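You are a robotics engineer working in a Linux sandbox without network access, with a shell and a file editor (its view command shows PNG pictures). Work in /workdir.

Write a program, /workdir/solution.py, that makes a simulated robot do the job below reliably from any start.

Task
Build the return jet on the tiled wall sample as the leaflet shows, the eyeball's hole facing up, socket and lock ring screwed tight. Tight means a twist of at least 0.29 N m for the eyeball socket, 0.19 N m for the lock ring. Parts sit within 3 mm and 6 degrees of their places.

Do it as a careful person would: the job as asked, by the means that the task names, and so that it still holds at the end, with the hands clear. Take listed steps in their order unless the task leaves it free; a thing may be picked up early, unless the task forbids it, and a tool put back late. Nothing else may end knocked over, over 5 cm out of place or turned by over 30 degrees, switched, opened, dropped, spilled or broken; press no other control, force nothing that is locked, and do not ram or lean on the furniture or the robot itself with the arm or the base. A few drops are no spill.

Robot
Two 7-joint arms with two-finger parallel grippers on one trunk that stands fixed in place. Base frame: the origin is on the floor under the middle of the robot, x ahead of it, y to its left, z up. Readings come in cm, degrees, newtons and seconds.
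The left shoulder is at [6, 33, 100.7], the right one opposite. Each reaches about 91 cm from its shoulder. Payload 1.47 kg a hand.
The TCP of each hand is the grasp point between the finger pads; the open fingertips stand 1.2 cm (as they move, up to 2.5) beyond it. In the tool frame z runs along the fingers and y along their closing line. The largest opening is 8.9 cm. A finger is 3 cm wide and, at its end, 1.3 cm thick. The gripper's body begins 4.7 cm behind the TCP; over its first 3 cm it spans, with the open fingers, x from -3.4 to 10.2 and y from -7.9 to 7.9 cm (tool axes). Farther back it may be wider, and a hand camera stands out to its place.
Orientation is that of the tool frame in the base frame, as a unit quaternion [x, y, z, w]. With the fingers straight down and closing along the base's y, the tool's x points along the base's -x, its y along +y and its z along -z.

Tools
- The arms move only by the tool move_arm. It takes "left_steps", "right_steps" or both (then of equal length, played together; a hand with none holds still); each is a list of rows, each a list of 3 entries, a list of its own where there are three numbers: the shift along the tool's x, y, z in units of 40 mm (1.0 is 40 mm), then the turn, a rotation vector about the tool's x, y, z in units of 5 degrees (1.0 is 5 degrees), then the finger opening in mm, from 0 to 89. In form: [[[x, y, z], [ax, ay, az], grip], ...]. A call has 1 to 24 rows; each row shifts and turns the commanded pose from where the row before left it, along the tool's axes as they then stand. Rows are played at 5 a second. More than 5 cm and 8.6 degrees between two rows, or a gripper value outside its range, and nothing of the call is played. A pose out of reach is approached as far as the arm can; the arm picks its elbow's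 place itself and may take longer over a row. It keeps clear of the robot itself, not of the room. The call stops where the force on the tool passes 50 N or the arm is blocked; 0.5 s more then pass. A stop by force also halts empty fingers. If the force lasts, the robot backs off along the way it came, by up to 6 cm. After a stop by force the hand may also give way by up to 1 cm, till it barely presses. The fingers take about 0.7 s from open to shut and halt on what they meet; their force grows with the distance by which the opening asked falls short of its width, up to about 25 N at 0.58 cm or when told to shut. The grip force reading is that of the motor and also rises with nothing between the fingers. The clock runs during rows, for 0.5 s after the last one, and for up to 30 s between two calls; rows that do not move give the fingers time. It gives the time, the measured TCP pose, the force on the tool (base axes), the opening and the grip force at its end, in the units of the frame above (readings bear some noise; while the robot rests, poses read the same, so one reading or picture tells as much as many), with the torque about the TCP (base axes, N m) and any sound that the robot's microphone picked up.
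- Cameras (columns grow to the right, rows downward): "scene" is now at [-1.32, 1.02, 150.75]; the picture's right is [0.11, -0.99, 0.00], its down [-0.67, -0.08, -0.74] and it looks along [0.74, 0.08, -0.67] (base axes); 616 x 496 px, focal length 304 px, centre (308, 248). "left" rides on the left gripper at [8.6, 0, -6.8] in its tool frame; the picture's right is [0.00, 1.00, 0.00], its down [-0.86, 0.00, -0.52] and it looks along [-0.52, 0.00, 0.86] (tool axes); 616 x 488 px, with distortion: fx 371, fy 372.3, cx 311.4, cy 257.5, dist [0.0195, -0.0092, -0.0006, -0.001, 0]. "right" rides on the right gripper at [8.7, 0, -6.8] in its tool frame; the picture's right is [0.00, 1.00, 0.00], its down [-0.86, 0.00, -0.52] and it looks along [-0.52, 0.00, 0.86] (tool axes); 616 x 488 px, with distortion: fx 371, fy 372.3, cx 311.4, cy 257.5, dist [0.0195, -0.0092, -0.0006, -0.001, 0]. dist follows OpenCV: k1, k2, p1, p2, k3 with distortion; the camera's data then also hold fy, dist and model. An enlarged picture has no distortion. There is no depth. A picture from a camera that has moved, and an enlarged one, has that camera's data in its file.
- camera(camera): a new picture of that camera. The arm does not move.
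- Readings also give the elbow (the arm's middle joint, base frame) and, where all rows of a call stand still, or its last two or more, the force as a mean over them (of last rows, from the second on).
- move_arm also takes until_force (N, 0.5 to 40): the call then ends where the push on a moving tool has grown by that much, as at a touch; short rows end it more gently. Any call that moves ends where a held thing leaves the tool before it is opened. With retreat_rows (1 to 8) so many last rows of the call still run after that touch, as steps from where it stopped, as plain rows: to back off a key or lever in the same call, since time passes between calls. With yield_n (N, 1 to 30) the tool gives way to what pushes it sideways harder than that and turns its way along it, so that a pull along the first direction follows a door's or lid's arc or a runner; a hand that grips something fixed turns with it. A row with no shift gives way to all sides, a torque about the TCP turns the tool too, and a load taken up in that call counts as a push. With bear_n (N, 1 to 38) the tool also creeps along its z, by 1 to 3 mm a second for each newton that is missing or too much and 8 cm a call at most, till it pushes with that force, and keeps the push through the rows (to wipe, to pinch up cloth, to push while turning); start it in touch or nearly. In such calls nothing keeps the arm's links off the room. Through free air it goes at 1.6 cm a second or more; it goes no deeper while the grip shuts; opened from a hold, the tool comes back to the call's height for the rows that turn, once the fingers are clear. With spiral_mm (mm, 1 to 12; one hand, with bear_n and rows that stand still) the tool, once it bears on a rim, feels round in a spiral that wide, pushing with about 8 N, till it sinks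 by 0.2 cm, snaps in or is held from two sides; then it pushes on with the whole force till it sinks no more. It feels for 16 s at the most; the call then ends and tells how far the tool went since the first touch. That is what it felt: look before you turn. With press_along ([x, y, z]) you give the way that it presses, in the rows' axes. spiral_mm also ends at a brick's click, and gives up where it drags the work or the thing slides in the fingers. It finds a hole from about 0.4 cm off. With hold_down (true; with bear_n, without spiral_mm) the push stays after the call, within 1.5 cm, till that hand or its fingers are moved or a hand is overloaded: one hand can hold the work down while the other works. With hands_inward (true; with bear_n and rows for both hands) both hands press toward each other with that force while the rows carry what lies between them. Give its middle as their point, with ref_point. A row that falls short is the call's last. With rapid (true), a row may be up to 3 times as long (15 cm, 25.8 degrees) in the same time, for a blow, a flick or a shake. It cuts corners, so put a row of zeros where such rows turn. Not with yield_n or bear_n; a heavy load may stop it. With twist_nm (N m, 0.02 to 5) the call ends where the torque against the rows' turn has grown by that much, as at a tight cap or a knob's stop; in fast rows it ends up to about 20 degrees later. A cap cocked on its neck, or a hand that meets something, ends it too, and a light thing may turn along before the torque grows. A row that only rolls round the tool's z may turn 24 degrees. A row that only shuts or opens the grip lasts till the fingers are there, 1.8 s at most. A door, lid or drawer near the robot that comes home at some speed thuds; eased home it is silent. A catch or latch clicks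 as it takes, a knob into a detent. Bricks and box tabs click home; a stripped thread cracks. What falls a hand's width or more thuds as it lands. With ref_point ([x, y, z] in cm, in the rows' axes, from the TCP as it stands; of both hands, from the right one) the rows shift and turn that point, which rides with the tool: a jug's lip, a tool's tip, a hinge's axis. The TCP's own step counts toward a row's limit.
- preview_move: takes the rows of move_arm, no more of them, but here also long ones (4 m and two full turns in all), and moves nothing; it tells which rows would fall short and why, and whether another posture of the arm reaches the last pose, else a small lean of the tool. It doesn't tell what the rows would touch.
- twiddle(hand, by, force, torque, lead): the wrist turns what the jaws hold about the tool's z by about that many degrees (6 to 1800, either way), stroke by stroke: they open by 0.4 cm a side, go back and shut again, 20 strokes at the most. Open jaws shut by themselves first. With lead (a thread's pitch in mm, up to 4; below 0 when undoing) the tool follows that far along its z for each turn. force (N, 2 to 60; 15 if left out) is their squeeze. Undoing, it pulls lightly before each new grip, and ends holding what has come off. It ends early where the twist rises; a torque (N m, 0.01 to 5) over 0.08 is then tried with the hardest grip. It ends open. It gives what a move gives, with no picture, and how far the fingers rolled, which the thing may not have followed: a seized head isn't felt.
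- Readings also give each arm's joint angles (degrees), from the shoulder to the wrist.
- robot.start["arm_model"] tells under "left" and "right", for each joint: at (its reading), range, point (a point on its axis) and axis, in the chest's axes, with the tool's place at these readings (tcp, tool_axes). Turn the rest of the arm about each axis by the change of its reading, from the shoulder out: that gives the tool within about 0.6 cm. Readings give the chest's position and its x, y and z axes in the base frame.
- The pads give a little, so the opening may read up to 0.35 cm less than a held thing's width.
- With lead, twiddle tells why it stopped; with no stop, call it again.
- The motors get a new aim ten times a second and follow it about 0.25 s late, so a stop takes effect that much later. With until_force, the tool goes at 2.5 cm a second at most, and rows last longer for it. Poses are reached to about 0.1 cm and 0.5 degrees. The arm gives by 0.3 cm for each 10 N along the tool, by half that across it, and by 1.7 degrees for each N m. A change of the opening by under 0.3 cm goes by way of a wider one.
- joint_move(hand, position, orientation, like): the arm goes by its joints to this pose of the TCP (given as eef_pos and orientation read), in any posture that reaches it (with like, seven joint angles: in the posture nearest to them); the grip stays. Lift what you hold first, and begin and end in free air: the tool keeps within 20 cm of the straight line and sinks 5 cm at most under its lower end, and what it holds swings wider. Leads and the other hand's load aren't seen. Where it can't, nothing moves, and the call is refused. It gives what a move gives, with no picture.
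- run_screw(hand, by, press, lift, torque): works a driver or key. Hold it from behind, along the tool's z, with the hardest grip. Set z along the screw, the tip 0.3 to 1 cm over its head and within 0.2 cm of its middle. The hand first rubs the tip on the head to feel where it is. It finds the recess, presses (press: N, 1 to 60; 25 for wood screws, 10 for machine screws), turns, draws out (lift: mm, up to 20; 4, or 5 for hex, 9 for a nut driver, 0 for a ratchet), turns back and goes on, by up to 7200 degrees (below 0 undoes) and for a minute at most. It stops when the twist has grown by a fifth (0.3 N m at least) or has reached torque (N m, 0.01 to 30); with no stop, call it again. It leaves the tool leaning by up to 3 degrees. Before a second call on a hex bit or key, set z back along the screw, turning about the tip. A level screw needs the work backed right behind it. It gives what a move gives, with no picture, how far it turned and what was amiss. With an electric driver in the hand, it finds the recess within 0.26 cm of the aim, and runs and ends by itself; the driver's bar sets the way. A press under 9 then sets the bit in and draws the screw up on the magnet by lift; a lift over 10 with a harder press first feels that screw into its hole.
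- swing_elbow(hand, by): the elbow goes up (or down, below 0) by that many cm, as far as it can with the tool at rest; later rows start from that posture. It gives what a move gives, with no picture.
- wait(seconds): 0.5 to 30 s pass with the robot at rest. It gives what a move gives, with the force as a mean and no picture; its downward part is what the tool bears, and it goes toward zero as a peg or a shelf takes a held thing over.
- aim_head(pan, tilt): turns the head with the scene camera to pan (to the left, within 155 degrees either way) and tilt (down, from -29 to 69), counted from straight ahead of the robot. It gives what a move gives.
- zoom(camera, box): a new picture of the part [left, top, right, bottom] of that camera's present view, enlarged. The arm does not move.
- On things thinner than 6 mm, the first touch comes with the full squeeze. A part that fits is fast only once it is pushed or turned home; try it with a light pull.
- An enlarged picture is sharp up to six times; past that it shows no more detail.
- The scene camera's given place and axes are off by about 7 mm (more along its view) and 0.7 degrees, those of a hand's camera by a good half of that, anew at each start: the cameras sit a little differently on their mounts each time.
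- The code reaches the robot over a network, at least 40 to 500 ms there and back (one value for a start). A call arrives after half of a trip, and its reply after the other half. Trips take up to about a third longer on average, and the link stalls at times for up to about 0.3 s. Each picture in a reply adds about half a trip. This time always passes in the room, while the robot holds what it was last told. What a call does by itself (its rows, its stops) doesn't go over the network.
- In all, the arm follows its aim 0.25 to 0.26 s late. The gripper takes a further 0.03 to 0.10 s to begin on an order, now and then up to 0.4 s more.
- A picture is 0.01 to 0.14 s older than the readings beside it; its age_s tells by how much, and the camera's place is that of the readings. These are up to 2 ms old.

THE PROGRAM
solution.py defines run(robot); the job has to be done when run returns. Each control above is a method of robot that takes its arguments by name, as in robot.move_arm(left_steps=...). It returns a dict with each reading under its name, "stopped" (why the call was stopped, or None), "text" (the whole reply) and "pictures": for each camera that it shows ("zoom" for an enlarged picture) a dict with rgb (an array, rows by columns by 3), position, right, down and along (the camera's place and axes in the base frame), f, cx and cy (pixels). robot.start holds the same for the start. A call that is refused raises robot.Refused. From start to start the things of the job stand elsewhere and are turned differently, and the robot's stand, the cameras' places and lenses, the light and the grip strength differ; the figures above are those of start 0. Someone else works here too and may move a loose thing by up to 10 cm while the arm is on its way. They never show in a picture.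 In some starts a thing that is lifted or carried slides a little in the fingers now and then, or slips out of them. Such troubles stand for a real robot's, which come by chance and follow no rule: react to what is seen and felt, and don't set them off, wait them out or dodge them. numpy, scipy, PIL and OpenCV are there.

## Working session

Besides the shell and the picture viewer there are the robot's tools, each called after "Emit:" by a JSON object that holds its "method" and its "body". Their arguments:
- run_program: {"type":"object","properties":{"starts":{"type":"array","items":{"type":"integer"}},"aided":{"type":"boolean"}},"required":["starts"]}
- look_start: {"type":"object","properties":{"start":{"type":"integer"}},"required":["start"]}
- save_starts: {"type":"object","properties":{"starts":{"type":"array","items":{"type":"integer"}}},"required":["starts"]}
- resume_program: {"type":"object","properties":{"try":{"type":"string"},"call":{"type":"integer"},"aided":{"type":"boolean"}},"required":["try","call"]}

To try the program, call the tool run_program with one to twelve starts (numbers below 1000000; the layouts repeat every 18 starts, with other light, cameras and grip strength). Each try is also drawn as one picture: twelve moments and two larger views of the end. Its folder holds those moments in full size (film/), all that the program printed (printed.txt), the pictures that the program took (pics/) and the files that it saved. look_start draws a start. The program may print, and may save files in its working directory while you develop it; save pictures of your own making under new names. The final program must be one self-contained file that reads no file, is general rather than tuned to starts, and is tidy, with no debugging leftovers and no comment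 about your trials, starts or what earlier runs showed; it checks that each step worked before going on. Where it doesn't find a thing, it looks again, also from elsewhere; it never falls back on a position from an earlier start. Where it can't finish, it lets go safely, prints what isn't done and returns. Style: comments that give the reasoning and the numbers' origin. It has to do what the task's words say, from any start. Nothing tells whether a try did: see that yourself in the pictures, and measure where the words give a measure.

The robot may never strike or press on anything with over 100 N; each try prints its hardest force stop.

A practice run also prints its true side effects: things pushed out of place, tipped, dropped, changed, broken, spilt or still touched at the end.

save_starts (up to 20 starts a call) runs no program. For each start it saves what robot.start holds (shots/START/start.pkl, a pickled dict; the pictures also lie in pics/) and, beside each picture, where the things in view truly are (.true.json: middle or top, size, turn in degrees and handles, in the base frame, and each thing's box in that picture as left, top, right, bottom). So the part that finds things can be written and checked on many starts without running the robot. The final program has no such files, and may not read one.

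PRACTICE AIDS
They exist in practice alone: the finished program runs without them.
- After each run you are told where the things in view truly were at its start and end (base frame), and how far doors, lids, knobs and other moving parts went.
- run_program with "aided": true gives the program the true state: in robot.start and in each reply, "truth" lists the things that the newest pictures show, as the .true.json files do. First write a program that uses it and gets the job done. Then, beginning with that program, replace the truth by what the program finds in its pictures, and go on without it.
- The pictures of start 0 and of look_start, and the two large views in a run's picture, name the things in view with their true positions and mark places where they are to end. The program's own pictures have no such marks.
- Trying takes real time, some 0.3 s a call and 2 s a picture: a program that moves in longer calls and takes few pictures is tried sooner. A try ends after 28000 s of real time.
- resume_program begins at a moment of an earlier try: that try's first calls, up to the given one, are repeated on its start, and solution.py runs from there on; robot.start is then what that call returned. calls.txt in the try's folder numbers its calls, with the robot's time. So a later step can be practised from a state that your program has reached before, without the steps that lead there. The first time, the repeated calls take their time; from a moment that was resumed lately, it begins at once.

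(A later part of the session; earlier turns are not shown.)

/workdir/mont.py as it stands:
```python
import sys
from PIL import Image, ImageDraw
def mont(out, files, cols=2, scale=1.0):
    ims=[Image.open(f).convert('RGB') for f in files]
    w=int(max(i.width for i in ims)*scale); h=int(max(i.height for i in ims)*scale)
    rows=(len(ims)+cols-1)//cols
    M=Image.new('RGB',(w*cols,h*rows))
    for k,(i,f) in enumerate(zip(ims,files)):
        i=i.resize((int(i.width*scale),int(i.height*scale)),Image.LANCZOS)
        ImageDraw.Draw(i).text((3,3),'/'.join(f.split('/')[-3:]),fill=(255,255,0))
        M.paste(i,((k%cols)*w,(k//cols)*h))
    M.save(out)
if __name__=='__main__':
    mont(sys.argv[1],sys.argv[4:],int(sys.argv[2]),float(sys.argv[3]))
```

```bash
cd /workdir; sed -n 520,1000p solution.py
```

```text
    ROLLS = 160

    def __init__(self, robot, name):
        self.robot, self.name, self.reply = robot, name, robot.start
        self.side = 1 if name == "left" else -1
        self.shoulder = np.add(robot.start["chest position"], robot.start["arm_model"][name]["point"][0])
        self.home = self.shoulder + [40, 0, 5]      # parked clear of the bench and the other arm
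        self.opening = WIDEST
        self.failed = []                            # (TCP, tool) that the arm did not get to
        self.mount = np.zeros(6)                    # see View
        self.wood = None                            # the bench's tones in this camera
        self.lens = robot.start["pictures"][name]
        camera = View(self.lens)
        self.camera = (camera.eye - self.tcp) @ self.tool, self.tool.T @ camera.axes

    @property
    def tcp(self):
        return np.array(self.reply[self.name + "_eef_pos"], float)

    @property
    def tool(self):
        return Rotation.from_quat(self.reply[self.name + "_orientation"]).as_matrix()

    @property
    def gap(self):
        return self.reply[self.name + "_finger_gap"]

    @property
    def roll(self):
        return self.angles(self.tcp, self.tool)[0]

    @property
    def joints(self):
        return self.reply[self.name + "_joint angles"]

    @property
    def twisted(self):
        """In the plain posture the upper arm's and forearm's rolls are near 0 and the wrist is bent down."""
        return abs(self.joints[2]) > 70 or abs(self.joints[4]) > 100 or self.joints[5] < 0

    def call(self, control, **arguments):
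        try:
            self.reply = getattr(self.robot, control)(**arguments)
        except self.robot.Refused as refusal:
            raise Trouble(f"{control} is refused: {refusal}") from refusal
        return self.reply["stopped"]

    def attitude(self, point, roll, lean=(0, 0, 0)):
        return rot(lean) @ rot(UP * (bearing(point - self.shoulder) + 180 - roll)) @ DOWN

    def angles(self, point, tool):
        lean = swing(-UP, tool[:, 2])
        return wrap(bearing(point - self.shoulder) - bearing((rot(-lean) @ tool)[:, 0])), lean

    def pitched(self, point, roll, pitch):
        """The attitude leant about the closing line; a pitch over 0 raises the camera's side."""
        return self.attitude(point, roll, pitch * heading(bearing(point - self.shoulder) - roll - 90))

    def wrist(self, tcp, tool):
        """From the arm model: the wrist lies 24.7 behind the TCP and 7.6 toward the shoulder."""
        back = self.shoulder - tcp
        return tcp - 24.7 * tool[:, 2] + 7.6 * unit(back - tool[:, 2] * (back @ tool[:, 2]))

    def reaches(self, tcp, tool):
        """The stretched arm spans 64.9 from shoulder to wrist, of which 1 is kept in reserve."""
        return (np.linalg.norm(self.wrist(tcp, tool) - self.shoulder) < 63.9
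                and abs(self.angles(tcp, tool)[0]) <= self.ROLLS
                and not any(apart(tcp, p) < 6 and np.linalg.norm(rotvec(tool.T @ a)) < 18 for p, a in self.failed))

    def play(self, poses, **options):
        """Go through the (tcp, tool) poses, one row each.  Returns why it stopped, or None."""
        poses = [(self.tcp, self.tool), *poses]
        rows = [[((q - p) @ a / 4).tolist(), (rotvec(a.T @ b) / 5).tolist(), 10 * self.opening]
                for (p, a), (q, b) in zip(poses, poses[1:])]
        for first in range(0, len(rows), 24):
            if self.call("move_arm", **{self.name + "_steps": rows[first:first + 24]}, **options):
                break
        return self.reply["stopped"]

    def line(self, tcp, tool, step):
        """Poses on the way from here to there, at most step cm and 8 degrees apart."""
        start = self.tcp
        (roll, lean), (new_roll, new_lean) = self.angles(start, self.tool), self.angles(tcp, tool)
        joint = -self.side * self.joints[6]
        roll = joint + wrap(roll - joint)
        turn = (abs(new_roll - roll) + np.linalg.norm(new_lean - lean)
                + 2 * abs(wrap(bearing(tcp - self.shoulder) - bearing(start - self.shoulder))))
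        count = int(max(np.linalg.norm(tcp - start) / step, turn / 8)) + 1
        shares = np.arange(1, count + 1) / count
        points = start + np.outer(shares, tcp - start)
        return [(p, self.attitude(p, roll + s * (new_roll - roll), lean + s * (new_lean - lean)))
                for p, s in zip(points, shares)]

    def go(self, tcp, tool=None, step=4.0, within=0.6, wary=False):
        """A move through free air; a wary one is slow and ends at a touch of 8 N.
        The joints stick by about 1 mm, so a fine move is repeated."""
        tool = self.tool if tool is None else tool
        for _ in range(4):
            stopped = self.play(self.line(tcp, tool, step), **({"until_force": 8} if wary else {}))
            miss, turn = np.linalg.norm(self.tcp - tcp), np.linalg.norm(rotvec(self.tool.T @ tool))
            if stopped or miss < within and turn < 0.4 + 3 * within:
                break
        short = not stopped and (miss > within + 0.5 or turn > 5)
        if (short or "blocked" in (stopped or "")) and angle(tool[:, 2], -UP) > 15:
            self.failed.append((tcp, tool))
        if short:
            raise Short(f"the {self.name} hand does not get to {np.round(tcp, 1)}")
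        if stopped:
            raise Trouble("a move " + stopped.split(";")[0])

    def feel(self, tcp, force=3.0, step=0.25):
        """Move slowly toward tcp until something is touched.  Returns whether it was."""
        return bool(self.play(self.line(tcp, self.tool, step), until_force=force))

    def grip(self, opening):
        self.opening = opening
        self.play([(self.tcp, self.tool)])

    def pose_at(self, joints):
        """(TCP, tool) at these joint angles, by the arm model."""
        model = self.robot.start["arm_model"][self.name]
        tcp, tool = np.array(model["tcp"]), np.transpose(model["tool_axes"])
        for to, at, point, axis in reversed(list(zip(joints, model["at"], model["point"], model["axis"]))):
            turn = rot(np.multiply(axis, to - at))
            tcp, tool = point + turn @ (tcp - point), turn @ tool
        return tcp + self.robot.start["chest position"], tool

    def by_joints(self, tcp, tool, like):
        self.call("joint_move", hand=self.name, position=tcp.tolist(),
                  orientation=Rotation.from_matrix(tool).as_quat().tolist(), like=[float(a) for a in like])

    def raise_elbow(self):
        """Moves with a leant hand can leave the elbow out to the side, where it would meet the wall.
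        With an upright hand it keeps within 6 of the upright plane through shoulder and wrist."""
        outward = self.side * heading(bearing(self.wrist(self.tcp, self.tool) - self.shoulder) + 90)
        if (self.reply[self.name + "_elbow"] - self.shoulder) @ outward > 7:
            self.call("swing_elbow", hand=self.name, by=15)

    def look(self, point=None, radius=None):
        """The camera's whole view without distortion, or the part within radius of point, enlarged."""
        size = np.array(self.lens["rgb"].shape[1::-1])
        corner, span = np.zeros(2), size
        if point is not None:
            place, axes = self.camera
            q = ((point - self.tcp) @ self.tool - place) @ axes
            depth = max(q[2], 5.0)
            span = size * np.clip(2 * radius * self.lens["f"] / depth / size[1], 1 / 6, 1)
            pixel = self.lens["f"] * q[:2] / depth + [self.lens["cx"], self.lens["cy"]]
            corner = np.clip(pixel - span / 2, 0, size - span)
        reply = self.robot.zoom(camera=self.name, box=[int(c) for c in (*corner, *(corner + span))])
        return View(reply["pictures"]["zoom"], self.mount, (self.tcp, self.tool, self.gap))


# ---------------------------------------------------------------- the job

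# Levels over the floor of the fitting's recess, measured in pictures and by touch.
BENCH, RAILS, TILES, RIM = -4.3, -2.6, -0.3, 0.7

# seat: the level of the part's foot when fitted; lands: its level where it meets its thread.
# band: the height over the foot at which it is gripped; bite: how far past that the fingertips go.
# ledge: the level of what lies under the fingertips as they put it in, from the sections.
# match: the least share of its outline that must be seen; other things reach 0.1 less at most.
# lead: the thread's pitch in mm.  twists: N m to tighten with, the first about half as much
# again as is asked; the later ones, still over it, are for pads that slip.
Step = namedtuple("Step", "shape seat lands band bite ledge match lead twists")
STEPS = (Step(GASKET, 0.0, 0.0, 0.16, 0.42, RIM, 0.48, 0, ()),
         Step(FACE_RING, 0.37, 0.37, 0.35, 0.3, RIM, 0.6, 0, ()),
         Step(SOCKET, -0.9, -0.2, 2.85, 0.35, 1.39, 0.62, 2.5, (0.45, 0.38, 0.33)),
         Step(EYEBALL, 2.22, 2.22, 1.45, 0.5, 3.48, 0.72, 0, ()),
         Step(LOCK_RING, 2.63, 3.1, 0.7, 0.4, 2.6, 0.6, 2.0, (0.34, 0.28, 0.23)))
BALL, LOCK = STEPS[3:]
ROUNDS = 16     # of looking and acting, for one part; without trouble it takes two to four


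def hand_points(opening):
    """Points on the fingertips and on the rest of the hand in tool axes, from the gripper's data."""
    def box(xs, ys, zs):
        spans = [np.linspace(a, b, int(abs(b - a) / 1.2) + 2) for a, b in (xs, ys, zs)]
        points = np.stack(np.meshgrid(*spans), axis=-1).reshape(-1, 3)
        return np.vstack([points, points * [1, -1, 1]])

    tip, inner = tip_depth(opening), opening / 2
    fingers = box((-1.5, 1.5), (inner, inner + 1.3), (tip - 2.5, tip))
    links = box((-1.5, 1.5), (inner, inner + 3.4), (-4.7, tip - 2.5))
    body = box((-3.4, 10.2), (0, 7.9), (-7.7, -4.7))
    flange = box((-5, 5), (0, 5), (-12, -10))
    return fingers, np.vstack([links, body, flange])


def opening_for(step):
    return min(2 * step.shape.radius + 1.4, WIDEST)


def headroom(step, pose):
    """How far the fingertips rise from their grip to the top of the part."""
    return step.shape.highest(pose) - (pose.foot + pose.axis * step.band)[2] + step.bite


class Job:
    """Each round looks at where the part really is and then does what that calls for, so a part
    that was moved, slid or fell is dealt with like any other."""

    def __init__(self, robot):
        self.robot = robot
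        self.arms = [Arm(robot, "right"), Arm(robot, "left")]
        self.arm = self.arms[0]     # the one at work; the other is parked
        self.foot = None            # of the fitting
        self.square = 0.0           # bearing of the sample's edges
        self.rest = None            # middle of the gasket's rest and bearing of its rails
        self.places = {}            # shape: pose, of the loose parts as last seen
        self.fitted = {}            # shape: level, of the parts that are in place
        self.held = None            # pose in tool axes of the part in the hand
        self.twist = 0              # N m that the part in question has been tightened with
        self.misses = []            # where the part in question was expected and not seen

    # ------------------------------------------------------------ getting about

    def solids(self, but=None):
        """The fitting and what is in it, as (shape, pose)."""
        return [(shape, Pose(self.foot + UP * level, UP))
                for shape, level in {FITTING: 0.0, **self.fitted}.items() if shape is not but]

    def off_sample(self, points):
        """How far the points lie outside the 20.8 cm square of the sample, seen from above."""
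        return abs((points - self.foot) @ rot(UP * self.square))[..., :2].max(axis=-1) - 10.4

    def room(self, tcp, tool, step, pose):
        """The least distance from the open hand to the things round the part.
        The fingertips may come down to whatever the part lies on."""
        fingers, rest = (points @ tool.T + tcp for points in hand_points(opening_for(step)))
        points = np.vstack([fingers, rest, self.arm.wrist(tcp, tool) - 7 * np.eye(3)])
        floor = self.foot[2]
        # Each thing is its outline from above, as distances outside it, and its top.
        things = [(self.foot[0] - 19 - points[:, 0], floor + BENCH), (self.off_sample(points), floor + TILES)]
        for shape, place in [*self.solids(), *self.places.items()]:
            if shape is not step.shape:
                radius = shape.radius if abs(place.axis[2]) > 0.9 else np.hypot(shape.radius, shape.height / 2)
                things.append((np.hypot(*(points - shape.middle(place)).T[:2]) - radius, shape.highest(place)))
        if self.rest is not None:
            things.append((np.hypot(*(points - self.rest[0]).T[:2]) - 7.1, floor + RAILS))
        gaps = [np.maximum(aside, points[:, 2] - top)[len(fingers) * (top < step.shape.lowest(pose) + 0.3):].min()
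                for aside, top in things]
        # The leaflet stands behind the sample and the parts, at times closely, and leans back.
        leaflet = max(self.foot[0] + 16, pose.foot[0] + step.shape.radius + 2.5) + (points[:, 2] - floor - BENCH) / 4
        # The bench ends at a wall some 57 to the right of the sample.
        return min(*gaps, (leaflet - points[:, 0]).min(), points[:, 1].min() - self.foot[1] + 54)

    def travel(self, tcp, tool):
        """Take the hand there over the top of everything, turning it well in front of the leaflet."""
        arm = self.arm
        if apart(arm.tcp, tcp) > 3 or np.linalg.norm(rotvec(arm.tool.T @ tool)) > 15:
            # The jet stands 5.1 high; a leant hand's farthest corner hangs lower than its fingers.
            lean = np.radians(max(angle(-UP, arm.tool[:, 2]), angle(-UP, tool[:, 2])))
            high = self.foot[2] + 6.5 + max(2.5, 12.9 * np.sin(lean) - 4.7 * np.cos(lean))
            start, goal = (arm.tcp, arm.tool), (tcp, tool)
            for end, limit in ((start, np.inf), (start, 3), (goal, 3), (goal, np.inf)):
                point = np.array([min(end[0][0], self.foot[0] + limit), end[0][1], max(end[0][2], high)])
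                attitude = arm.attitude(point, *arm.angles(*end))
                if np.linalg.norm(point - arm.tcp) > 1 or np.linalg.norm(rotvec(arm.tool.T @ attitude)) > 15:
                    # Rising from the edge of its reach, the arm may fall a little short.
                    with suppress(Short if end is start else ()):
                        arm.go(point, attitude, within=1.2)
                arm.raise_elbow()
        arm.go(tcp, tool, step=2.0)

    def park(self):
        self.travel(self.arm.home, self.arm.attitude(self.arm.home, 0))

    def straighten(self):
        """A hand leant far can leave the arm twisted, so that straight moves fall short or swing the
        elbow into the wall.  The joints turn back with the least swing of the hand where the upper
        arm stands upright and the wrist is straight, which is high over the bench."""
        arm = self.arm
        if not arm.twisted:
            return
        with suppress(Short):
            self.travel(*arm.pose_at([12, -10, 0, 136, 0, 2, 0]))
        with suppress(Trouble):
            arm.call("swing_elbow", hand=arm.name, by=15)
        # In four stages, as one long move may be refused with a part in the hand.
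        for joints in np.linspace(arm.joints, [12, -10, 0, 136, 0, 25, 0], 5)[1:]:
            tcp, tool = arm.pose_at(joints)
            arm.by_joints(np.array([*tcp[:2], max(tcp[2], self.foot[2] + 15)]), tool, joints)

    def use(self, arm):
        if arm is not self.arm:
            self.park()
            self.arm = arm

    def use_for(self, point):
        """Change hands if the point lies well over on the other hand's side."""
        if point[1] * self.arm.side < -7:
            self.use(next(arm for arm in self.arms if arm is not self.arm))

    # ------------------------------------------------------------ finding the fitting

    def likely_places(self):
        """Where the fitting may be: where it was, then wherever the head camera sees the tiles."""
        if self.foot is not None:
            yield self.foot
            self.park()
        for pan, tilt in ((0, 45), (25, 45), (-25, 45), (0, 25), (0, 65)):
            self.robot.aim_head(pan=pan, tilt=tilt)
            tiles = tile_patch(View(self.robot.camera(camera="scene")["pictures"]["scene"]))
            if tiles is not None:
                yield tiles - UP * TILES

    def find_fitting(self):
        arm, calibrated = self.arm, self.arm.mount.any()
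        for place in self.likely_places():
            tcp = place + UP * 18
            (arm.go if self.foot is None else self.travel)(tcp, arm.pitched(tcp, 0, 20))
            view = arm.look(place, 12)
            # Heights from cameras not yet calibrated are good to about 3 cm; twice that is searched.
            levels = [self.foot[2]] if calibrated else place[2] + np.arange(-6.3, 6.4, 0.7)
            guesses = [Pose(np.array([*place[:2], z]), UP) for z in levels]
            found = fit(view, FITTING, guesses, 10, upright=calibrated)
            if found.match > (0.35 if calibrated else 0.55):
                self.foot = found.pose.foot
                self.square = line_bearing(view, self.foot + UP * TILES, 5.8, 9, 4)
                return
            # A dropped ring can cover most of it; the rest is enough to see that it has not moved.
            if calibrated and found.match > 0.18 and apart(found.pose.foot, self.foot) < 0.4:
                return
        raise Trouble("the wall fitting is not to be seen")

    def calibrate(self):
        """Work out how this hand's camera sits, from the empty fitting seen four ways and touched."""
        arm, sightings = self.arm, []

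        def sight(shifts, slack):
            view = arm.look(self.foot, 6.5)
            guesses = [Pose(self.foot + shift, UP) for shift in product(shifts, shifts, (-0.6, 0, 0.6))]
            found = fit(view, FITTING, guesses, slack)
            if found.match < 0.5:
                raise Trouble("the wall fitting is not where it was")
            sightings.append(sighting(view, found.pose))

        for height, roll, pitch in ((13, 0, 25), (9, -100, 0), (9, 80, 0)):
            self.travel(self.foot + UP * height, arm.pitched(self.foot, roll, pitch))
            sight((-1, 0, 1), 1.5)      # two views by a camera not yet calibrated may differ by 2 cm
        arm.mount, self.foot, _ = calibrate(sightings, self.foot, felt=False)
        arm.go(self.foot + UP * 5, arm.attitude(self.foot, 0))
        arm.go(self.foot + UP * 3.2, within=0.15, wary=True)
        sight((0,), 0.6)
        # The open fingertips just span the fitting's rim.
        if not arm.feel(self.foot + UP * 1.0, step=0.12):
            raise Trouble("the rim of the wall fitting is not felt")
        felt = np.array([*self.foot[:2], arm.tcp[2] - tip_depth(arm.gap) - RIM])
        arm.mount, self.foot, error = calibrate(sightings, felt, felt=True)
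        if error > 0.06:
            arm.mount = np.zeros(6)
            raise Trouble("the views of the wall fitting do not agree")

    def sight_fitting(self, view, part):
        """Bring the fitting's place up to date from a view in which the (shape, pose) part covers some of it."""
        others = [*self.solids(but=FITTING), part]
        found = fit(view, FITTING, [Pose(self.foot, UP)], 0.6, others, upright=True)
        # The rim's three edges are 0.25 apart, and the outline may have settled one or two of them off.
        for _ in range(2):
            if found.match < 0.8:
                starts = [self.foot, *(found.pose.foot + 0.25 * heading(way) for way in range(0, 360, 30))]
                found = max(found, *(refine(view, FITTING, Pose(foot, UP), others, foot[2]) for foot in starts),
                            key=lambda f: f.match)
        if found.match < 0.4:
            raise Trouble("the wall fitting is not where it was")
        self.foot = found.pose.foot

    # ------------------------------------------------------------ finding the parts

    def supports(self, step, point):
        """The heights at which the part's lowest point may lie there."""
        if apart(point, self.foot) < 4.5:
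            levels = step.lands, 1.2
        elif self.off_sample(point) < 1:
            levels = (TILES, BENCH) if self.off_sample(point) > -1.5 else (TILES,)
        else:
            levels = (BENCH, RAILS) if step.shape is GASKET else (BENCH,)
        return [self.foot[2] + level for level in levels]

    def recognise(self, step, view, axis, guesses, slack):
        """The part's pose in the view, or None; guesses(axis) are the poses to try with an axis.

        The likely axis is tried first, then upside down, then all round if the match is not good yet.
        A less likely way has to do clearly better.
        """
        shape, solids, best = step.shape, self.solids(), Fit(None)
        coloured = has_colour(shape.colour, view.smooth, self.arm.wood)

        def possible(found):
            middle = shape.middle(found.pose)
            # Seen edge-on, a flat ring is a mere line and would match any straight edge.
            if shape in (GASKET, FACE_RING) and abs(angle(view.eye - middle, found.pose.axis) - 90) < 20:
                return False
            # It lies on the bench or the tiles, or at most on another loose part or on top of the jet.
            off = self.off_sample(middle)
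            low, high = TILES if off < -2 else BENCH, 5.5 if off < shape.radius else BENCH + 3
            columns, rows = view.skin(shape, found.pose, solids).astype(int).T
            return (found.match >= step.match and coloured[rows, columns].sum() > 2 + len(rows) / 2
                    and low - 1.2 < shape.lowest(found.pose) - self.foot[2] < high)

        for axes in ([axis], [-axis], [axis, -axis, *leanings(axis, 12, 30, 53, 77, 100, 125, 150, 168)]):
            if len(axes) == 1 or best.match < step.match + 0.15:
                poses = [guess for way in axes for guess in guesses(way)]
                found = fits(view, shape, poses, slack, solids, coloured=coloured)
                found = max(filter(possible, found), key=lambda f: f.merit, default=best)
                if found.merit > 1.1 * best.merit:
                    best = found
        pose = best.pose
        if pose is None:
            return None
        # The gasket and the eyeball are alike at both ends.
        if shape in (GASKET, EYEBALL) and pose.axis[2] < 0:
            pose = shape.posed(shape.middle(pose), -pose.axis)
        # Away from the fitting, a part that is close to lying flat does, which fixes its place better.
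        # Seen along its axis, a thin ring changes too little with its tilt to tell 8 degrees from none.
        close = 8 if shape is GASKET and angle(view.eye - pose.foot, UP) < 25 else 4
        if angle(pose.axis, UP) < close and apart(pose.foot, self.foot) > 4.5:
            for z in self.supports(step, pose.foot):
                if abs(pose.foot[2] - z) < 0.5:
                    return refine(view, shape, Pose(view.at_level(view.project(pose.foot), z), UP), solids, z).pose
        return pose

    def note(self, shape, pose, view):
        """Keep the part's place.  A gasket at the level of the rails shows them through its hole."""
        self.places[shape] = pose
        if shape is GASKET and abs(pose.foot[2] - self.foot[2] - RAILS) < 0.01:
            self.rest = pose.foot, line_bearing(view, pose.foot, 0, 2.2, 2)

    def identify(self, step, wide, pixel):
        """Enlarge the view round that pixel and see whether the part is there, upright or not."""
        shape = step.shape
        levels = self.supports(step, wide.at_level(pixel, self.foot[2] + shape.height / 2))
        under = [(wide.at_level(pixel, z + shape.height / 2), z) for z in levels]
        view = self.arm.look(under[-1][0], shape.radius + 3)
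        pose = self.recognise(step, view, UP, lambda axis: [shape.resting(xy, axis, z) for xy, z in under], 3.0)
        if pose is None or sum(apart(miss, pose.foot) < 1 for miss in self.misses) > 1:
            return False
        self.note(shape, pose, view)
        return True

    def survey(self, point, steps):
        """Look straight down on the bench round the point and note where those parts are.
        The fingers cover the near third of the view, so the hand stands back from the point."""
        self.use_for(point)
        arm = self.arm
        tcp = np.array([point[0] - 7, point[1], self.foot[2] + 24])
        self.travel(tcp, arm.pitched(tcp, 0, 33))
        wide = arm.look()
        arm.wood = wood_tones(wide, 15)
        for step in steps:
            level = self.foot[2] + BENCH + step.shape.height / 2
            # The fitting's mouth is as black as the gasket; later, the jet has all the other colours.
            found = spots(wide, step.shape, arm.wood, level, self.foot, 4.9 if FACE_RING in self.fitted else 2.6)
            # The leaflet's drawings have neither wood nor tiles round them.
            pixels = [pixel for pixel, on_wood in found
                      if on_wood or self.off_sample(wide.at_level(pixel, self.foot[2])) < 2]
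            # What has dropped into the fitting does not stand out by its colour.
            if apart(point, self.foot) < 12:
                pixels.append(wide.project(self.foot + UP * (step.lands + step.shape.height / 2)))
            any(self.identify(step, wide, pixel) for pixel in pixels)

    def search(self, step, near):
        """Survey the bench from one place after another, beginning near that point.  If the part has
        twice not been where it seemed, something there may look like it, so the order is turned round."""
        here = self.foot + np.clip(near - self.foot, [-4, -28, 0], [10, 28, 0])
        grid = [self.foot + [x, y, 0] for x in (-4, 10) for y in (-28, -14, 0, 14, 28)]
        points = [here, *sorted(grid, key=lambda p: apart(p, here))]
        for point in points[::-1] if len(self.misses) > 1 else points:
            self.survey(point, [step])
            if step.shape in self.places:
                return
        raise Lost(f"the {step.shape.name} is not to be seen")

    # ------------------------------------------------------------ taking a part

    def on_rails(self, pose):
        return self.rest is not None and np.linalg.norm(pose.foot - self.rest[0]) < 1.2

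    def grip_at(self, step, pose, tool):
        """The TCP that puts the pads on the part's band.  A leant finger has one corner lower,
```

```bash
cd /workdir; sed -n 1000,1495p solution.py
```

```text
        """The TCP that puts the pads on the part's band.  A leant finger has one corner lower,
        so it takes the part nearer to that corner, which may come right down to the support."""
        sine = abs(tool[2, 0])
        aside = max(1.5 - 0.18 / max(sine, 1e-6), 0) * np.sign(tool[2, 0]) * tool[:, 0]
        tip = pose.foot + pose.axis * step.band + tool[:, 2] * step.bite + aside
        if not self.on_rails(pose):
            tip[2] = max(tip[2], step.shape.lowest(pose) + 1.5 * sine)
        return tip - tool[:, 2] * tip_depth(2 * step.shape.radius)

    def choose_grip(self, step, pose):
        """(TCP, tool, room) of the grip that has room round the hand and is most nearly along the part's axis."""
        arm, grips = self.arm, []
        for roll, pitch in product([arm.roll, *range(-150, 151, 10)], range(0, 71, 10)):
            tool = arm.pitched(pose.foot, roll, pitch)
            closing = tool[:, 1] - pose.axis * (tool[:, 1] @ pose.axis)
            # The gasket overhangs its rails at the sides only.
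            if angle(tool[:, 1], closing) > 8 or self.on_rails(pose) and abs(tool[:, 1] @ heading(self.rest[1])) > 0.2:
                continue
            tool = rot(swing(tool[:, 1], closing)) @ tool
            tcp = self.grip_at(step, pose, tool)
            if arm.reaches(tcp, tool):
                room = self.room(tcp, tool, step, pose)
                skew = angle(-tool[:, 2], UP if step.shape is EYEBALL else pose.axis)
                # A skew grip may need a second one, so it is worth a few mm of room to avoid it.
                cost = skew + 10 * (skew > 3) + 0.02 * (abs(roll - arm.roll) + abs(roll)) - 40 * min(room, 1.2)
                grips.append((cost, tcp, tool, room))
        if not grips:
            self.misses.append(pose.foot)
            raise Trouble(f"the {step.shape.name} is out of reach")
        return min(grips, key=lambda grip: grip[0])[1:]

    def approach(self, step):
        """Hover over the part with open fingers and see exactly where it is."""
        shape = step.shape
        if shape not in self.places:
            self.search(step, self.arm.tcp)
        self.use_for(self.places[shape].foot)
        self.straighten()
        arm, pose = self.arm, self.places.pop(shape)
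        tcp, tool, _ = self.choose_grip(step, pose)
        arm.opening = max(arm.opening, opening_for(step))     # they may still stand round a wider part
        self.travel(tcp + UP * (headroom(step, pose) + 3), tool)
        arm.opening = opening_for(step)
        middle = shape.middle(pose)
        view = arm.look(middle, 7 if apart(middle, self.foot) < 3 else shape.radius + 2)
        expected, pose = pose, self.recognise(step, view, pose.axis, lambda axis: [shape.posed(middle, axis)], 1.5)
        if pose is None:
            self.misses.append(expected.foot)
            raise Trouble(f"the {shape.name} is not where it was")
        self.note(shape, pose, view)
        if apart(shape.middle(pose), self.foot) < 3:
            self.sight_fitting(view, (shape, pose))
        return pose

    def reach_round(self, step, pose, tcp, tool):
        """Bring the open fingers down either side of the part."""
        arm, clear = self.arm, headroom(step, pose)
        self.travel(tcp + UP * (clear + 3), tool)
        arm.go(tcp + UP * (clear + 0.4), tool, within=0.1, wary=True)
        if arm.feel(tcp) and arm.tcp[2] > tcp[2] + 0.3:
            raise Trouble(f"a finger comes down on something at the {step.shape.name}")

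    def grasp(self, step, pose):
        arm = self.arm
        arm.grip(0)
        del self.places[step.shape]
        if not self.has_width_of(step):
            raise Trouble(f"the fingers close to {arm.gap} cm on the {step.shape.name}")
        self.held = Pose((pose.foot - arm.tcp) @ arm.tool, pose.axis @ arm.tool)
        self.misses.clear()

    def has_width_of(self, step):
        """The pads give by up to 0.35 cm, and the flutes are about 0.1 deep."""
        return -0.5 < self.arm.gap - 2 * step.shape.radius < 0.3

    def lift(self, step, by):
        """Raise the held part.  If it is caught it is let go, or it would take the sample along."""
        pose = self.carried()
        try:
            self.arm.go(self.arm.tcp + UP * by, wary=True)
        except Trouble:
            self.let_go(step, pose)
            raise

    def pick(self, step, pose):
        tcp, tool, room = self.choose_grip(step, pose)
        if room < -0.5:
            raise Trouble(f"there is no room to take the {step.shape.name}")
        self.reach_round(step, pose, tcp, tool)
        self.grasp(step, pose)
        self.lift(step, max(self.foot[2] + RIM + 1 - step.shape.lowest(pose), 2.5))
        self.see_held(step)

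    # ------------------------------------------------------------ carrying and placing

    def carried(self):
        return Pose(self.arm.tcp + self.arm.tool @ self.held.foot, self.arm.tool @ self.held.axis)

    def see_held(self, step, view=None):
        """Measure how the part sits in the fingers now.  It can slide either way, and swivel between the pads.
        Swivelled by 30 degrees the lock ring looks much the same, so that has to match better by 0.1."""
        arm, shape, last, solids = self.arm, step.shape, self.carried(), self.solids()
        view = view or arm.look(shape.middle(last), shape.radius + 2)
        found = fit(view, shape, [last], 1.0, solids)
        for swivels in ([0], [-14, -7, 7, 14], [-40, -30, -21, 21, 30, 40]):
            if found.match < step.match + 0.15:
                guesses = [shape.posed(shape.middle(last) + arm.tool[:, 2] * out, rot(arm.tool[:, 1] * by) @ last.axis)
                           for out in (-0.6, 0, 0.6, 1.2) for by in swivels]
                found = max(found, *fits(view, shape, guesses, 1.0, solids),
                            key=lambda f: f.match - angle(f.pose.axis, last.axis) / 300)
        if found.match < step.match - 0.1:
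            raise Trouble(f"the {shape.name} is not seen in the hand")
        self.held = Pose((found.pose.foot - arm.tcp) @ arm.tool, found.pose.axis @ arm.tool)

    def holding(self, step, level, roll):
        """(TCP, tool) that hold the part upright over the fitting with its foot at that level.
        The eyeball goes in whichever way it is held and is set upright afterwards."""
        tool = self.arm.attitude(self.foot, roll)
        if step.shape is not EYEBALL:
            tool = tool @ rot(swing(self.held.axis, -UP))
        return self.foot + UP * (level + step.shape.height / 2) - tool @ step.shape.middle(self.held), tool

    def carry(self, step, point):
        """Take the part over that point.  It stays low, so that it would not fall far, and rises
        only to pass the fitting, 9.5 cm from whose axis the fingers and any part are clear of it."""
        arm, shape = self.arm, step.shape
        middle = shape.middle(self.carried())
        out = (middle - self.foot) * [1, 1, 0]
        gate = self.foot + unit(out) * min(np.linalg.norm(out), 9.5)
        top = max(solid.highest(pose) for solid, pose in self.solids())
        high = middle[2] + max(top + 1.3 - shape.lowest(self.carried()), 0)
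        for xy, z in ((gate, middle[2]), (gate, high), (point, high)):
            target = np.array([*xy[:2], z])
            if np.linalg.norm(target - shape.middle(self.carried())) > 0.5:
                tool = arm.attitude(target, *arm.angles(arm.tcp, arm.tool))
                arm.go(target - tool @ shape.middle(self.held), tool, step=1.5)

    def let_go(self, step, pose):
        self.arm.grip(opening_for(step))
        self.held, self.places[step.shape] = None, pose

    def ease_down(self, step):
        """Lower the held part onto whatever is under it, and let go."""
        self.arm.feel(np.array([*self.arm.tcp[:2], self.foot[2] + BENCH]))
        self.let_go(step, self.carried())

    def set_down(self, step):
        """Put the part on a corner of the tiles, as near to upright as the hand can turn it, to take it
        again more squarely.  If it would topple and roll away, it is laid on its side instead."""
        arm, shape, ways = self.arm, step.shape, []
        corners = [self.foot + 9.5 * heading(self.square + 45 + 90 * k) + UP * TILES for k in range(4)]
        corners = sorted(corners, key=lambda corner: apart(corner, arm.shoulder))[:2]
        self.carry(step, corners[0])
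        try:
            self.see_held(step)
        except Trouble:
            self.ease_down(step)        # however it hangs in the fingers; it is then looked for afresh
            raise
        # At this slant its middle is over the edge of its foot; 5 degrees are kept in hand.
        steepest = np.degrees(np.arctan2(shape.section[1, 0], shape.height / 2)) - 5
        for (rank, corner), roll, pitch in product(enumerate(corners), range(-150, 151, 15), range(-70, 71, 5)):
            tool = arm.pitched(corner, roll, pitch)
            axis = tool @ self.held.axis
            cost = slant = angle(axis, UP)
            if slant < steepest:
                # Let go at a slant, the part tips over its lowest edge; it is to land on the spot.
                tipping = shape.radius * (1 - axis[2]) + shape.height / 2 * np.hypot(*axis[:2])
                pose, end = shape.resting(corner + unit(axis * [1, 1, 0]) * tipping, axis, corner[2]), Pose(corner, UP)
            else:
                pose = end = shape.resting(corner, axis, corner[2])
                cost = 90 + abs(slant - 90)
            cost += 5 * rank + 0.12 * abs(roll - arm.roll)
            ways.append((cost, pose.foot - tool @ self.held.foot, tool, pose, end))
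        for _, tcp, tool, pose, end in sorted(ways, key=lambda way: way[0]):
            if (self.off_sample(pose.foot + unit(pose.axis * [1, 1, 0]) * shape.radius * pose.axis[2]) < -0.3
                    and arm.reaches(tcp, tool) and self.room(tcp, tool, step, pose) > 0.8):
                self.travel(tcp + UP * 2.5, tool)
                arm.feel(tcp - UP * 0.8)
                self.let_go(step, end)
                return
        raise Trouble(f"there is no room to put the {shape.name} down")

    def roll_to_insert(self, step):
        """A roll at which the hand can hold the part upright on its seat, or None.  A part to be
        screwed has to be along the wrist's axis, and the wrist is wound back for one long turn."""
        if step.lead:
            return -150 if angle(self.held.axis, -UP) < 3.5 else None
        level = max(step.lands, RIM) + 0.5
        for roll in sorted([self.arm.roll, *range(-150, 151, 15)], key=lambda r: abs(r - self.arm.roll)):
            tcp, tool = self.holding(step, level, roll)
            if self.arm.reaches(tcp, tool) and self.room(tcp, tool, step, Pose(self.foot + UP * level, UP)) > -0.1:
                return roll
        return None

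    def touchdown(self, step, roll):
        """The level of the held part at which the fingertips land.  With a wide ring, or a part that has
        slid up between them, they do so first, and it has to drop the rest of the way."""
        tcp, tool = self.holding(step, 0, roll)
        return self.foot[2] + step.ledge - tcp[2] - (hand_points(self.arm.gap)[0] @ tool[2]).min()

    def lower(self, step, touch, roll):
        """Bring the lined-up part down till it touches.  Returns whether it may be let go."""
        arm, shape, before = self.arm, step.shape, self.held
        arm.go(*self.holding(step, touch + 0.8, roll), within=0.07, wary=True)
        self.see_held(step)
        slid = np.linalg.norm(shape.middle(self.held) - shape.middle(before))
        if slid > 0.2 or angle(self.held.axis, before.axis) > 3:
            # A part that has slid down into its place is better left there than pulled out again.
            foot = self.carried().foot
            return apart(foot, self.foot) < 0.35 and foot[2] < self.foot[2] + touch + 0.4
        arm.feel(self.holding(step, step.lands - 0.5, roll)[0], force=4, step=0.15)
        # Without room for the fingers to follow it down one turn, its thread is started with a new grip.
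        if step.lead and self.touchdown(step, roll) < step.lands - step.lead / 10:
            if self.carried().foot[2] > self.foot[2] + step.lands + 0.25:
                return False
            self.start_thread()
        return True

    def insert(self, step):
        """Line the part up over its seat by sight, lower it and let go.  Failing that, it stays in the hand."""
        arm, shape = self.arm, step.shape
        self.carry(step, self.foot)
        for _ in range(6):
            roll = self.roll_to_insert(step)
            if roll is None:
                return
            touch = max(step.lands, self.touchdown(step, roll))
            arm.go(*self.holding(step, touch + 3, roll), step=1.5, within=0.15)
            view = arm.look(self.foot + UP * (touch + 2), 7)
            self.see_held(step, view)
            self.sight_fitting(view, (shape, self.carried()))
            tcp, tool = self.holding(step, touch + 3, roll)
            if apart(tcp, arm.tcp) > 0.4 or np.linalg.norm(rotvec(arm.tool.T @ tool)) > 3:
                continue
            arm.go(tcp, tool, within=0.07)
            if self.lower(step, touch, roll):
                self.let_go(step, shape.posed(self.foot + UP * (step.lands + shape.height / 2), self.carried().axis))
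                return
            self.lift(step, 2.2)

    def nudge(self, pose):
        """Push a ring that hangs on the rim to the middle, with an open finger level with the rim."""
        arm, inward = self.arm, unit((self.foot - pose.foot) * [1, 1, 0])
        roll = (bearing(self.foot - arm.shoulder) - bearing(inward)) % 180 - 90
        tcp = np.array([*pose.foot[:2], self.foot[2] + RIM + 0.15 + tip_depth(WIDEST)])
        self.travel(tcp + UP * 3, arm.attitude(self.foot, roll))
        arm.feel(tcp)
        # Past the middle by the recess's play of 0.1, so that it is sure to drop in.
        end = self.foot + inward * (arm.gap / 2 - GASKET.radius + 0.12)
        arm.feel(np.array([*end[:2], arm.tcp[2]]), force=4, step=0.1)

    def press_gasket(self):
        """Whether the fingertips feel it lying flat; black in a dark recess is not seen well enough.
        With an edge on the recess's chamfer it feels 0.3 or more higher, and is rubbed round to drop in."""
        arm, gap = self.arm, 4.4        # puts the fingertips on the ring and 0.5 clear of the recess's wall
        tcp = self.foot + UP * (GASKET.height + tip_depth(gap))
        arm.grip(gap)
        arm.go(tcp + UP * 1.0, arm.attitude(tcp, arm.roll), within=0.1, wary=True)
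        arm.feel(tcp - UP * 0.3, step=0.1)
        arm.play([(arm.tcp, arm.tool)] * 6, bear_n=4)
        flat = abs(arm.tcp[2] - tcp[2]) < 0.2
        if not flat:
            arm.play([(arm.tcp + 0.3 * np.sin(np.pi * k / 24) ** 0.5 * heading(22 * k), arm.tool)
                      for k in range(1, 24)], bear_n=4)
        arm.go(arm.tcp + UP * 2, step=0.5)
        return flat

    def wipe_upright(self, step, pose):
        """Roll the eyeball in its socket by stroking its top with the fingertips.  Once its flat
        lies against them it turns no farther, so the stroke may be a little too long."""
        arm, gap = self.arm, 1.0
        pose = EYEBALL.posed(self.foot + UP * (step.seat + EYEBALL.height / 2), pose.axis)
        middle = EYEBALL.middle(pose)
        stroke = min(np.radians(angle(pose.axis, UP)) * EYEBALL.radius + 0.3, 1.4) * unit(pose.axis * [-1, -1, 0])
        tcp = np.array([*(middle - stroke / 2)[:2], EYEBALL.highest(pose) + tip_depth(gap)])
        arm.grip(gap)
        self.travel(tcp + UP * 1.0, arm.attitude(tcp, arm.roll))
        if not arm.feel(tcp - UP * 0.6, step=0.1):
            raise Trouble("the eyeball is not felt")
        arm.play(arm.line(arm.tcp + stroke, arm.tool, 0.07), bear_n=3)
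        arm.go(arm.tcp + UP * 1.5, step=0.5)
        self.places[EYEBALL] = EYEBALL.posed(middle, UP)

    # ------------------------------------------------------------ screwing

    def start_thread(self):
        """Turn the held part 300 degrees clockwise about its own axis while bearing on it lightly."""
        arm, turns = self.arm, [rot(-UP * by) for by in np.linspace(0, 150, 20)[1:]]
        for _ in range(2):
            foot = self.carried().foot
            if arm.play([(foot + turn @ (arm.tcp - foot), turn @ arm.tool) for turn in turns], bear_n=5, twist_nm=0.2):
                break

    def twiddle(self, step, by, torque):
        """Returns whether the torque was reached, and how far the fingers rolled."""
        arm = self.arm
        stopped = arm.call("twiddle", hand=arm.name, by=by, force=12, torque=torque, lead=step.lead)
        arm.opening = min(arm.gap, WIDEST)
        return "torque asked" in (stopped or ""), abs(arm.reply["fingers rolled"])

    def straddle(self, step, level, roll):
        """Bring the open fingers round a part that stands on its thread at that level."""
        pose, tool = Pose(self.foot + UP * level, UP), self.arm.attitude(self.foot, roll)
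        tcp = self.grip_at(step, pose, tool)
        self.reach_round(step, pose, tcp, tool)
        self.arm.go(tcp, tool, within=0.07)
        return pose

    def unscrew(self, step, by):
        self.arm.call("twiddle", hand=self.arm.name, by=-by, force=12, torque=0.7, lead=-step.lead)
        self.arm.grip(opening_for(step))
        self.arm.go(self.arm.tcp + UP * 5, wary=True)

    def screw(self, step, pose):
        """Run the part down its thread and tighten it.  Returns the twist that it holds, or 0 if not tight yet."""
        level = pose.foot[2] - self.foot[2]
        caught = level < step.lands - 0.07
        pose = self.straddle(step, level, -60 if caught else -150)
        if not caught:
            self.grasp(step, pose)
            self.start_thread()
            self.let_go(step, pose)
            return 0
        self.places[step.shape] = Pose(self.foot + UP * step.seat, UP)
        # A passing rub can end a run, so it goes on till a further one gets nowhere.
        due, turned, rolled = max(level - step.seat, 0) * 3600 / step.lead, 0, np.inf
        while rolled > 25:
            reached, rolled = self.twiddle(step, max(due - turned, 0) + 200, 0.1)
            turned += rolled
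            if not reached or turned > due + 400:
                return 0
        if turned < due - 400:
            # It binds over a turn short of its seat.  Forcing it would spoil the thread.
            self.unscrew(step, (step.lands - level) * 3600 / step.lead + turned + 200)
            raise Trouble(f"the {step.shape.name} is cross-threaded")
        # The last 30 degrees take up the twist.  It is tight when it twice takes the torque
        # without turning.  Short strokes, since slipping pads would drag the loose sample round.
        for torque in step.twists:
            firm = 0
            for _ in range(4):
                reached, rolled = self.twiddle(step, 50, torque)
                if not reached:
                    break
                firm += rolled < 8
                if firm == 2:
                    return torque
        return 0

    # ------------------------------------------------------------ the whole

    def recover(self, step):
        """After trouble: open an empty hand, and make sure of the fitting's place."""
        if not self.has_width_of(step):
            self.held = None
        if self.held is None:
            self.arm.grip(max(opening_for(step), min(self.arm.gap, WIDEST)))
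            self.places.pop(step.shape, None)
        here = self.arm.tcp
        self.straighten()
        self.find_fitting()
        if self.held is None:
            self.search(step, here)

    def advance(self, step, pose):
        """Do what the pose of the loose part calls for.  Returns whether it is in place."""
        shape = step.shape
        middle = shape.middle(pose) - self.foot
        off, level, tilt = np.hypot(*middle[:2]), middle[2] - shape.height / 2, angle(pose.axis, UP)
        if shape is GASKET and off < 0.35 and level < RIM:
            return self.press_gasket()
        # A tilted eyeball is placed less exactly, but it cannot rest near its cup without being in it.
        seated = max(off / 0.25, abs(level - step.seat) / 0.2) < (3 if shape is EYEBALL else 1)
        if seated and tilt < 3 and (self.twist or not step.lead):
            return True
        if seated and shape is EYEBALL:
            self.wipe_upright(step, pose)
        elif step.lead and off < 0.25 and tilt < 3.5 and level < step.lands + 0.2:
            self.twist = self.screw(step, pose)
        elif shape in (GASKET, FACE_RING) and off < 1.5 and tilt < 20:
            self.nudge(pose)
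        else:
            self.pick(step, pose)
        return False

    def install(self, step):
        shape, troubled, offered, self.twist = step.shape, False, False, 0
        for _ in range(ROUNDS):
            try:
                if troubled:
                    self.recover(step)
                    troubled = False
                    # What went wrong at the seat may lie in the grip, so the part is taken afresh.
                    if offered and self.held is not None:
                        self.set_down(step)
                # A part that fell or was taken off again may have shifted a loose one under it.
                if offered and self.held is None and apart(self.places[shape].foot, self.foot) > 7.5:
                    offered = False
                    for below, above in zip(STEPS, STEPS[1:]):
                        if above is step and not below.lead:
                            self.refit(below)
                if self.held is None and self.advance(step, self.approach(step)):
                    del self.places[shape]
                    self.fitted[shape] = step.seat
                    print(f"The {shape.name} is in place" + (f" and holds {self.twist} N m." if step.lead else "."))
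                    return
                if self.held is not None and self.roll_to_insert(step) is not None:
                    offered = True
                    self.insert(step)
                if self.held is not None:
                    self.set_down(step)
            except Trouble as trouble:
                print(f"Looking again: {trouble}.")
                troubled = True
        raise Lost(f"the {shape.name} would not go in")

    def refit(self, step):
        """Look at a fitted part again and do what it needs."""
        self.places[step.shape] = Pose(self.foot + UP * self.fitted.pop(step.shape), UP)
        self.install(step)

    def eyeball_tilt(self):
        """How far it leans under the lock ring.  If it matches no small tilt, it leans a lot."""
        view = self.arm.look(self.foot + UP * 4, 4)
        guesses = [EYEBALL.posed(self.foot + UP * (BALL.seat + EYEBALL.height / 2), axis)
                   for axis in (UP, *leanings(UP, 8, 16, 24))]
        found = fit(view, EYEBALL, guesses, 0.3, self.solids(but=EYEBALL))
        return angle(found.pose.axis, UP) if found.match > BALL.match - 0.15 else 90

    def free_eyeball(self):
        """Slacken the lock ring by half a turn, set the eyeball upright, and tighten again."""
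        self.straddle(LOCK, LOCK.seat, 60)
        self.unscrew(LOCK, 180)
        self.fitted[LOCK_RING] += LOCK.lead / 20
        self.refit(BALL)
        self.refit(LOCK)

    def check_eyeball(self):
        """The lock ring can roll it.  Of the 6 degrees allowed, 2 are kept for the error of the look."""
        for tries_left in (2, 1, 0):
            tilt = self.eyeball_tilt()
            if tilt < 4:
                print(f"The eyeball's hole faces up, {tilt:.1f} degrees off.")
                return
            if tries_left:
                print("Slackening the lock ring: the eyeball has rolled.")
                self.free_eyeball()
        raise Lost("the eyeball's hole does not stay up")

    def prepare(self, arm):
        """Calibrate this hand's camera and look for the parts on its side."""
        for _ in range(4):
            try:
                self.use(arm)
                self.find_fitting()
                self.straighten()
                self.calibrate()
                self.survey(self.foot + [0, 22 * arm.side, 0], [s for s in STEPS if s.shape not in self.places])
                return
            except Trouble as trouble:
                print(f"Looking again: {trouble}.")
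        raise Lost(f"the {arm.name} hand cannot make out the wall fitting")

    def build(self):
        for arm in self.arms:
            arm.go(np.array([*arm.tcp[:2], max(arm.tcp[2], arm.home[2] + 2)]))
            with suppress(Trouble):     # if refused, the arm is straightened later, where it needs it
                arm.by_joints(arm.home, arm.attitude(arm.home, 0), PLAIN)
        for arm in self.arms:
            self.prepare(arm)
        for step in STEPS:
            self.install(step)
        self.check_eyeball()
        self.park()

    def give_up(self, step):
        """Put down what is held, open the hand and take it clear."""
        for put_down in (self.set_down, self.ease_down):
            if self.held is not None:
                with suppress(Trouble):
                    put_down(step)
        with suppress(Trouble):
            self.arm.grip(WIDEST)
            if self.foot is not None:
                self.park()


def run(robot):
    job = Job(robot)
    try:
        job.build()
    except (Trouble, Lost) as trouble:
        undone = list(dropwhile(lambda step: step.shape in job.fitted, STEPS))
        job.give_up((undone or STEPS)[0])
        print(f"Giving up: {trouble}.")
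        for step in undone:
            print(f"Not done: the {step.shape.name}.")
```

```bash
cd /workdir; P=runs/067_start145/pics; ls $P | head -80 | tr '\n' ' '; python3 mont.py /tmp/m1.png 3 0.7 $P/031*zoom.png $P/032*zoom.png $P/033*zoom.png $P/034*zoom.png $P/035*zoom.png $P/036*zoom.png $P/037*zoom.png $P/063*zoom.png $P/064*zoom.png; cat dev/fake.py
```

```text
000_left.json 000_left.png 000_right.json 000_right.png 000_scene.json 000_scene.png 008_scene.json 008_scene.png 010_zoom.json 010_zoom.png 013_zoom.json 013_zoom.png 017_zoom.json 017_zoom.png 021_zoom.json 021_zoom.png 025_zoom.json 025_zoom.png 031_zoom.json 031_zoom.png 032_zoom.json 032_zoom.png 033_zoom.json 033_zoom.png 034_zoom.json 034_zoom.png 036_zoom.json 036_zoom.png 037_zoom.json 037_zoom.png 043_zoom.json 043_zoom.png 045_zoom.json 045_zoom.png 049_zoom.json 049_zoom.png 053_zoom.json 053_zoom.png 057_zoom.json 057_zoom.png 063_zoom.json 063_zoom.png 064_zoom.json 064_zoom.png 068_zoom.json 068_zoom.png 077_zoom.json 077_zoom.png 083_zoom.json 083_zoom.png 089_zoom.json 089_zoom.png 094_zoom.json 094_zoom.png 105_zoom.json 105_zoom.png 109_zoom.json 109_zoom.png 110_zoom.json 110_zoom.png 115_zoom.json 115_zoom.png 122_zoom.json 122_zoom.png 128_zoom.json 128_zoom.png 132_zoom.json 132_zoom.png 139_zoom.json 139_zoom.png 146_zoom.json 146_zoom.png 153_zoom.json 153_zoom.png 160_zoom.json 160_zoom.png 166_zoom.json 166_zoom.png 175_zoom.json 175_zoom.png from off import *
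for _f in ('p4_arm.py','p5_job.py'): exec(open('/workdir/dev/'+_f).read())
class R:
    Refused=KeyError
    start=pickle.load(open('/workdir/shots/0/start.pkl','rb'))
def job(n,arm):
    j=Job(R()); j.foot=np.array([65.5,0,78.3]); j.square=0; j.fitted={s.shape:s.seat for s in STEPS[:n]}; j.arm=j.arms[arm]; return j
def remount(run,nums):
    foot=np.array([65.5,0,78.3]); S=[]
    for n in nums:
        v=load('/workdir/runs/%s/pics/%s_zoom.png'%(run,n))
        f=fit(v,FITTING,[Pose(foot+s,UP) for s in product((-1,0,1),(-1,0,1),(-.6,0,.6))],0.9); S.append(sighting(v,f.pose))
    return calibrate(S,foot,True)Traceback (most recent call last):
  File "/workdir/mont.py", line 14, in <module>
    mont(sys.argv[1],sys.argv[4:],int(sys.argv[2]),float(sys.argv[3]))
    ~~~~^^^^^^^^^^^^^^^^^^^^^^^^^^^^^^^^^^^^^^^^^^^^^^^^^^^^^^^^^^^^^^
  File "/workdir/mont.py", line 4, in mont
    ims=[Image.open(f).convert('RGB') for f in files]
         ~~~~~~~~~~^^^
    fp = builtins.open(filename, "rb")
FileNotFoundError: [Errno 2] No such file or directory: 'runs/067_start145/pics/035*zoom.png'
```

```bash
cd /workdir; P=runs/067_start145/pics; python3 mont.py /tmp/m1.png 4 0.7 $P/031_zoom.png $P/032_zoom.png $P/033_zoom.png $P/034_zoom.png $P/036_zoom.png $P/037_zoom.png $P/063_zoom.png $P/064_zoom.png $P/089_zoom.png $P/094_zoom.png $P/105_zoom.png $P/109_zoom.png; sed -n 28,125p runs/067_start145/calls.txt | cut -c1-150
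```

```text
28 49.7 s zoom
29 50.4 s zoom
30 53.0 s move_arm
31 53.9 s move_arm
32 56.6 s move_arm
33 57.5 s move_arm
34 57.6 s zoom
35 59.9 s move_arm
36 60.1 s zoom
37 64.4 s move_arm
38 65.2 s move_arm
39 65.4 s zoom
40 71.1 s move_arm
41 72.0 s move_arm
42 72.1 s zoom
43 75.5 s move_arm
44 76.9 s move_arm
45 77.0 s zoom
46 81.0 s move_arm
47 82.1 s move_arm
48 84.6 s move_arm
49 85.5 s move_arm
50 85.6 s zoom
51 86.1 s zoom
52 88.6 s move_arm
53 90.0 s move_arm
54 90.2 s zoom
55 91.6 s move_arm
56 93.3 s move_arm
57 94.1 s move_arm
58 95.5 s move_arm
59 97.1 s move_arm
60 99.5 s move_arm
61 99.6 s zoom
62 102.9 s move_arm
63 105.0 s move_arm
64 106.2 s move_arm
65 107.0 s move_arm
66 107.2 s zoom
67 108.5 s move_arm
68 109.3 s move_arm
69 110.9 s move_arm
70 111.7 s move_arm
71 111.8 s zoom
72 114.4 s move_arm
73 115.4 s move_arm
74 117.0 s move_arm
75 117.2 s zoom
76 118.8 s move_arm
77 120.0 s move_arm
78 123.3 s move_arm
79 125.1 s move_arm
80 126.8 s move_arm
81 128.0 s move_arm
82 129.1 s move_arm
83 130.5 s move_arm
84 131.3 s move_arm
85 131.5 s zoom
86 133.0 s move_arm
87 133.8 s move_arm
88 134.0 s zoom
89 134.5 s zoom
90 137.7 s move_arm
91 139.2 s move_arm
92 140.9 s move_arm
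93 141.1 s zoom
94 142.6 s move_arm
95 144.2 s move_arm
96 146.1 s move_arm
97 147.6 s move_arm
98 150.7 s move_arm
99 150.8 s zoom
100 153.6 s move_arm
101 155.8 s move_arm
102 156.9 s move_arm
103 157.7 s move_arm
104 158.6 s move_arm
105 158.7 s zoom
106 159.9 s move_arm
107 161.4 s move_arm
108 161.6 s zoom
109 164.1 s move_arm
110 165.2 s move_arm
111 166.5 s move_arm
112 168.6 s move_arm
113 169.6 s move_arm
114 169.7 s zoom
115 171.1 s move_arm
116 173.9 s move_arm
117 174.8 s move_arm
118 178.0 s move_arm
119 179.8 s move_arm
120 180.0 s zoom
121 182.0 s move_arm
122 183.7 s move_arm
123 186.3 s move_arm
124 187.9 s move_arm
125 190.9 s move_arm
```

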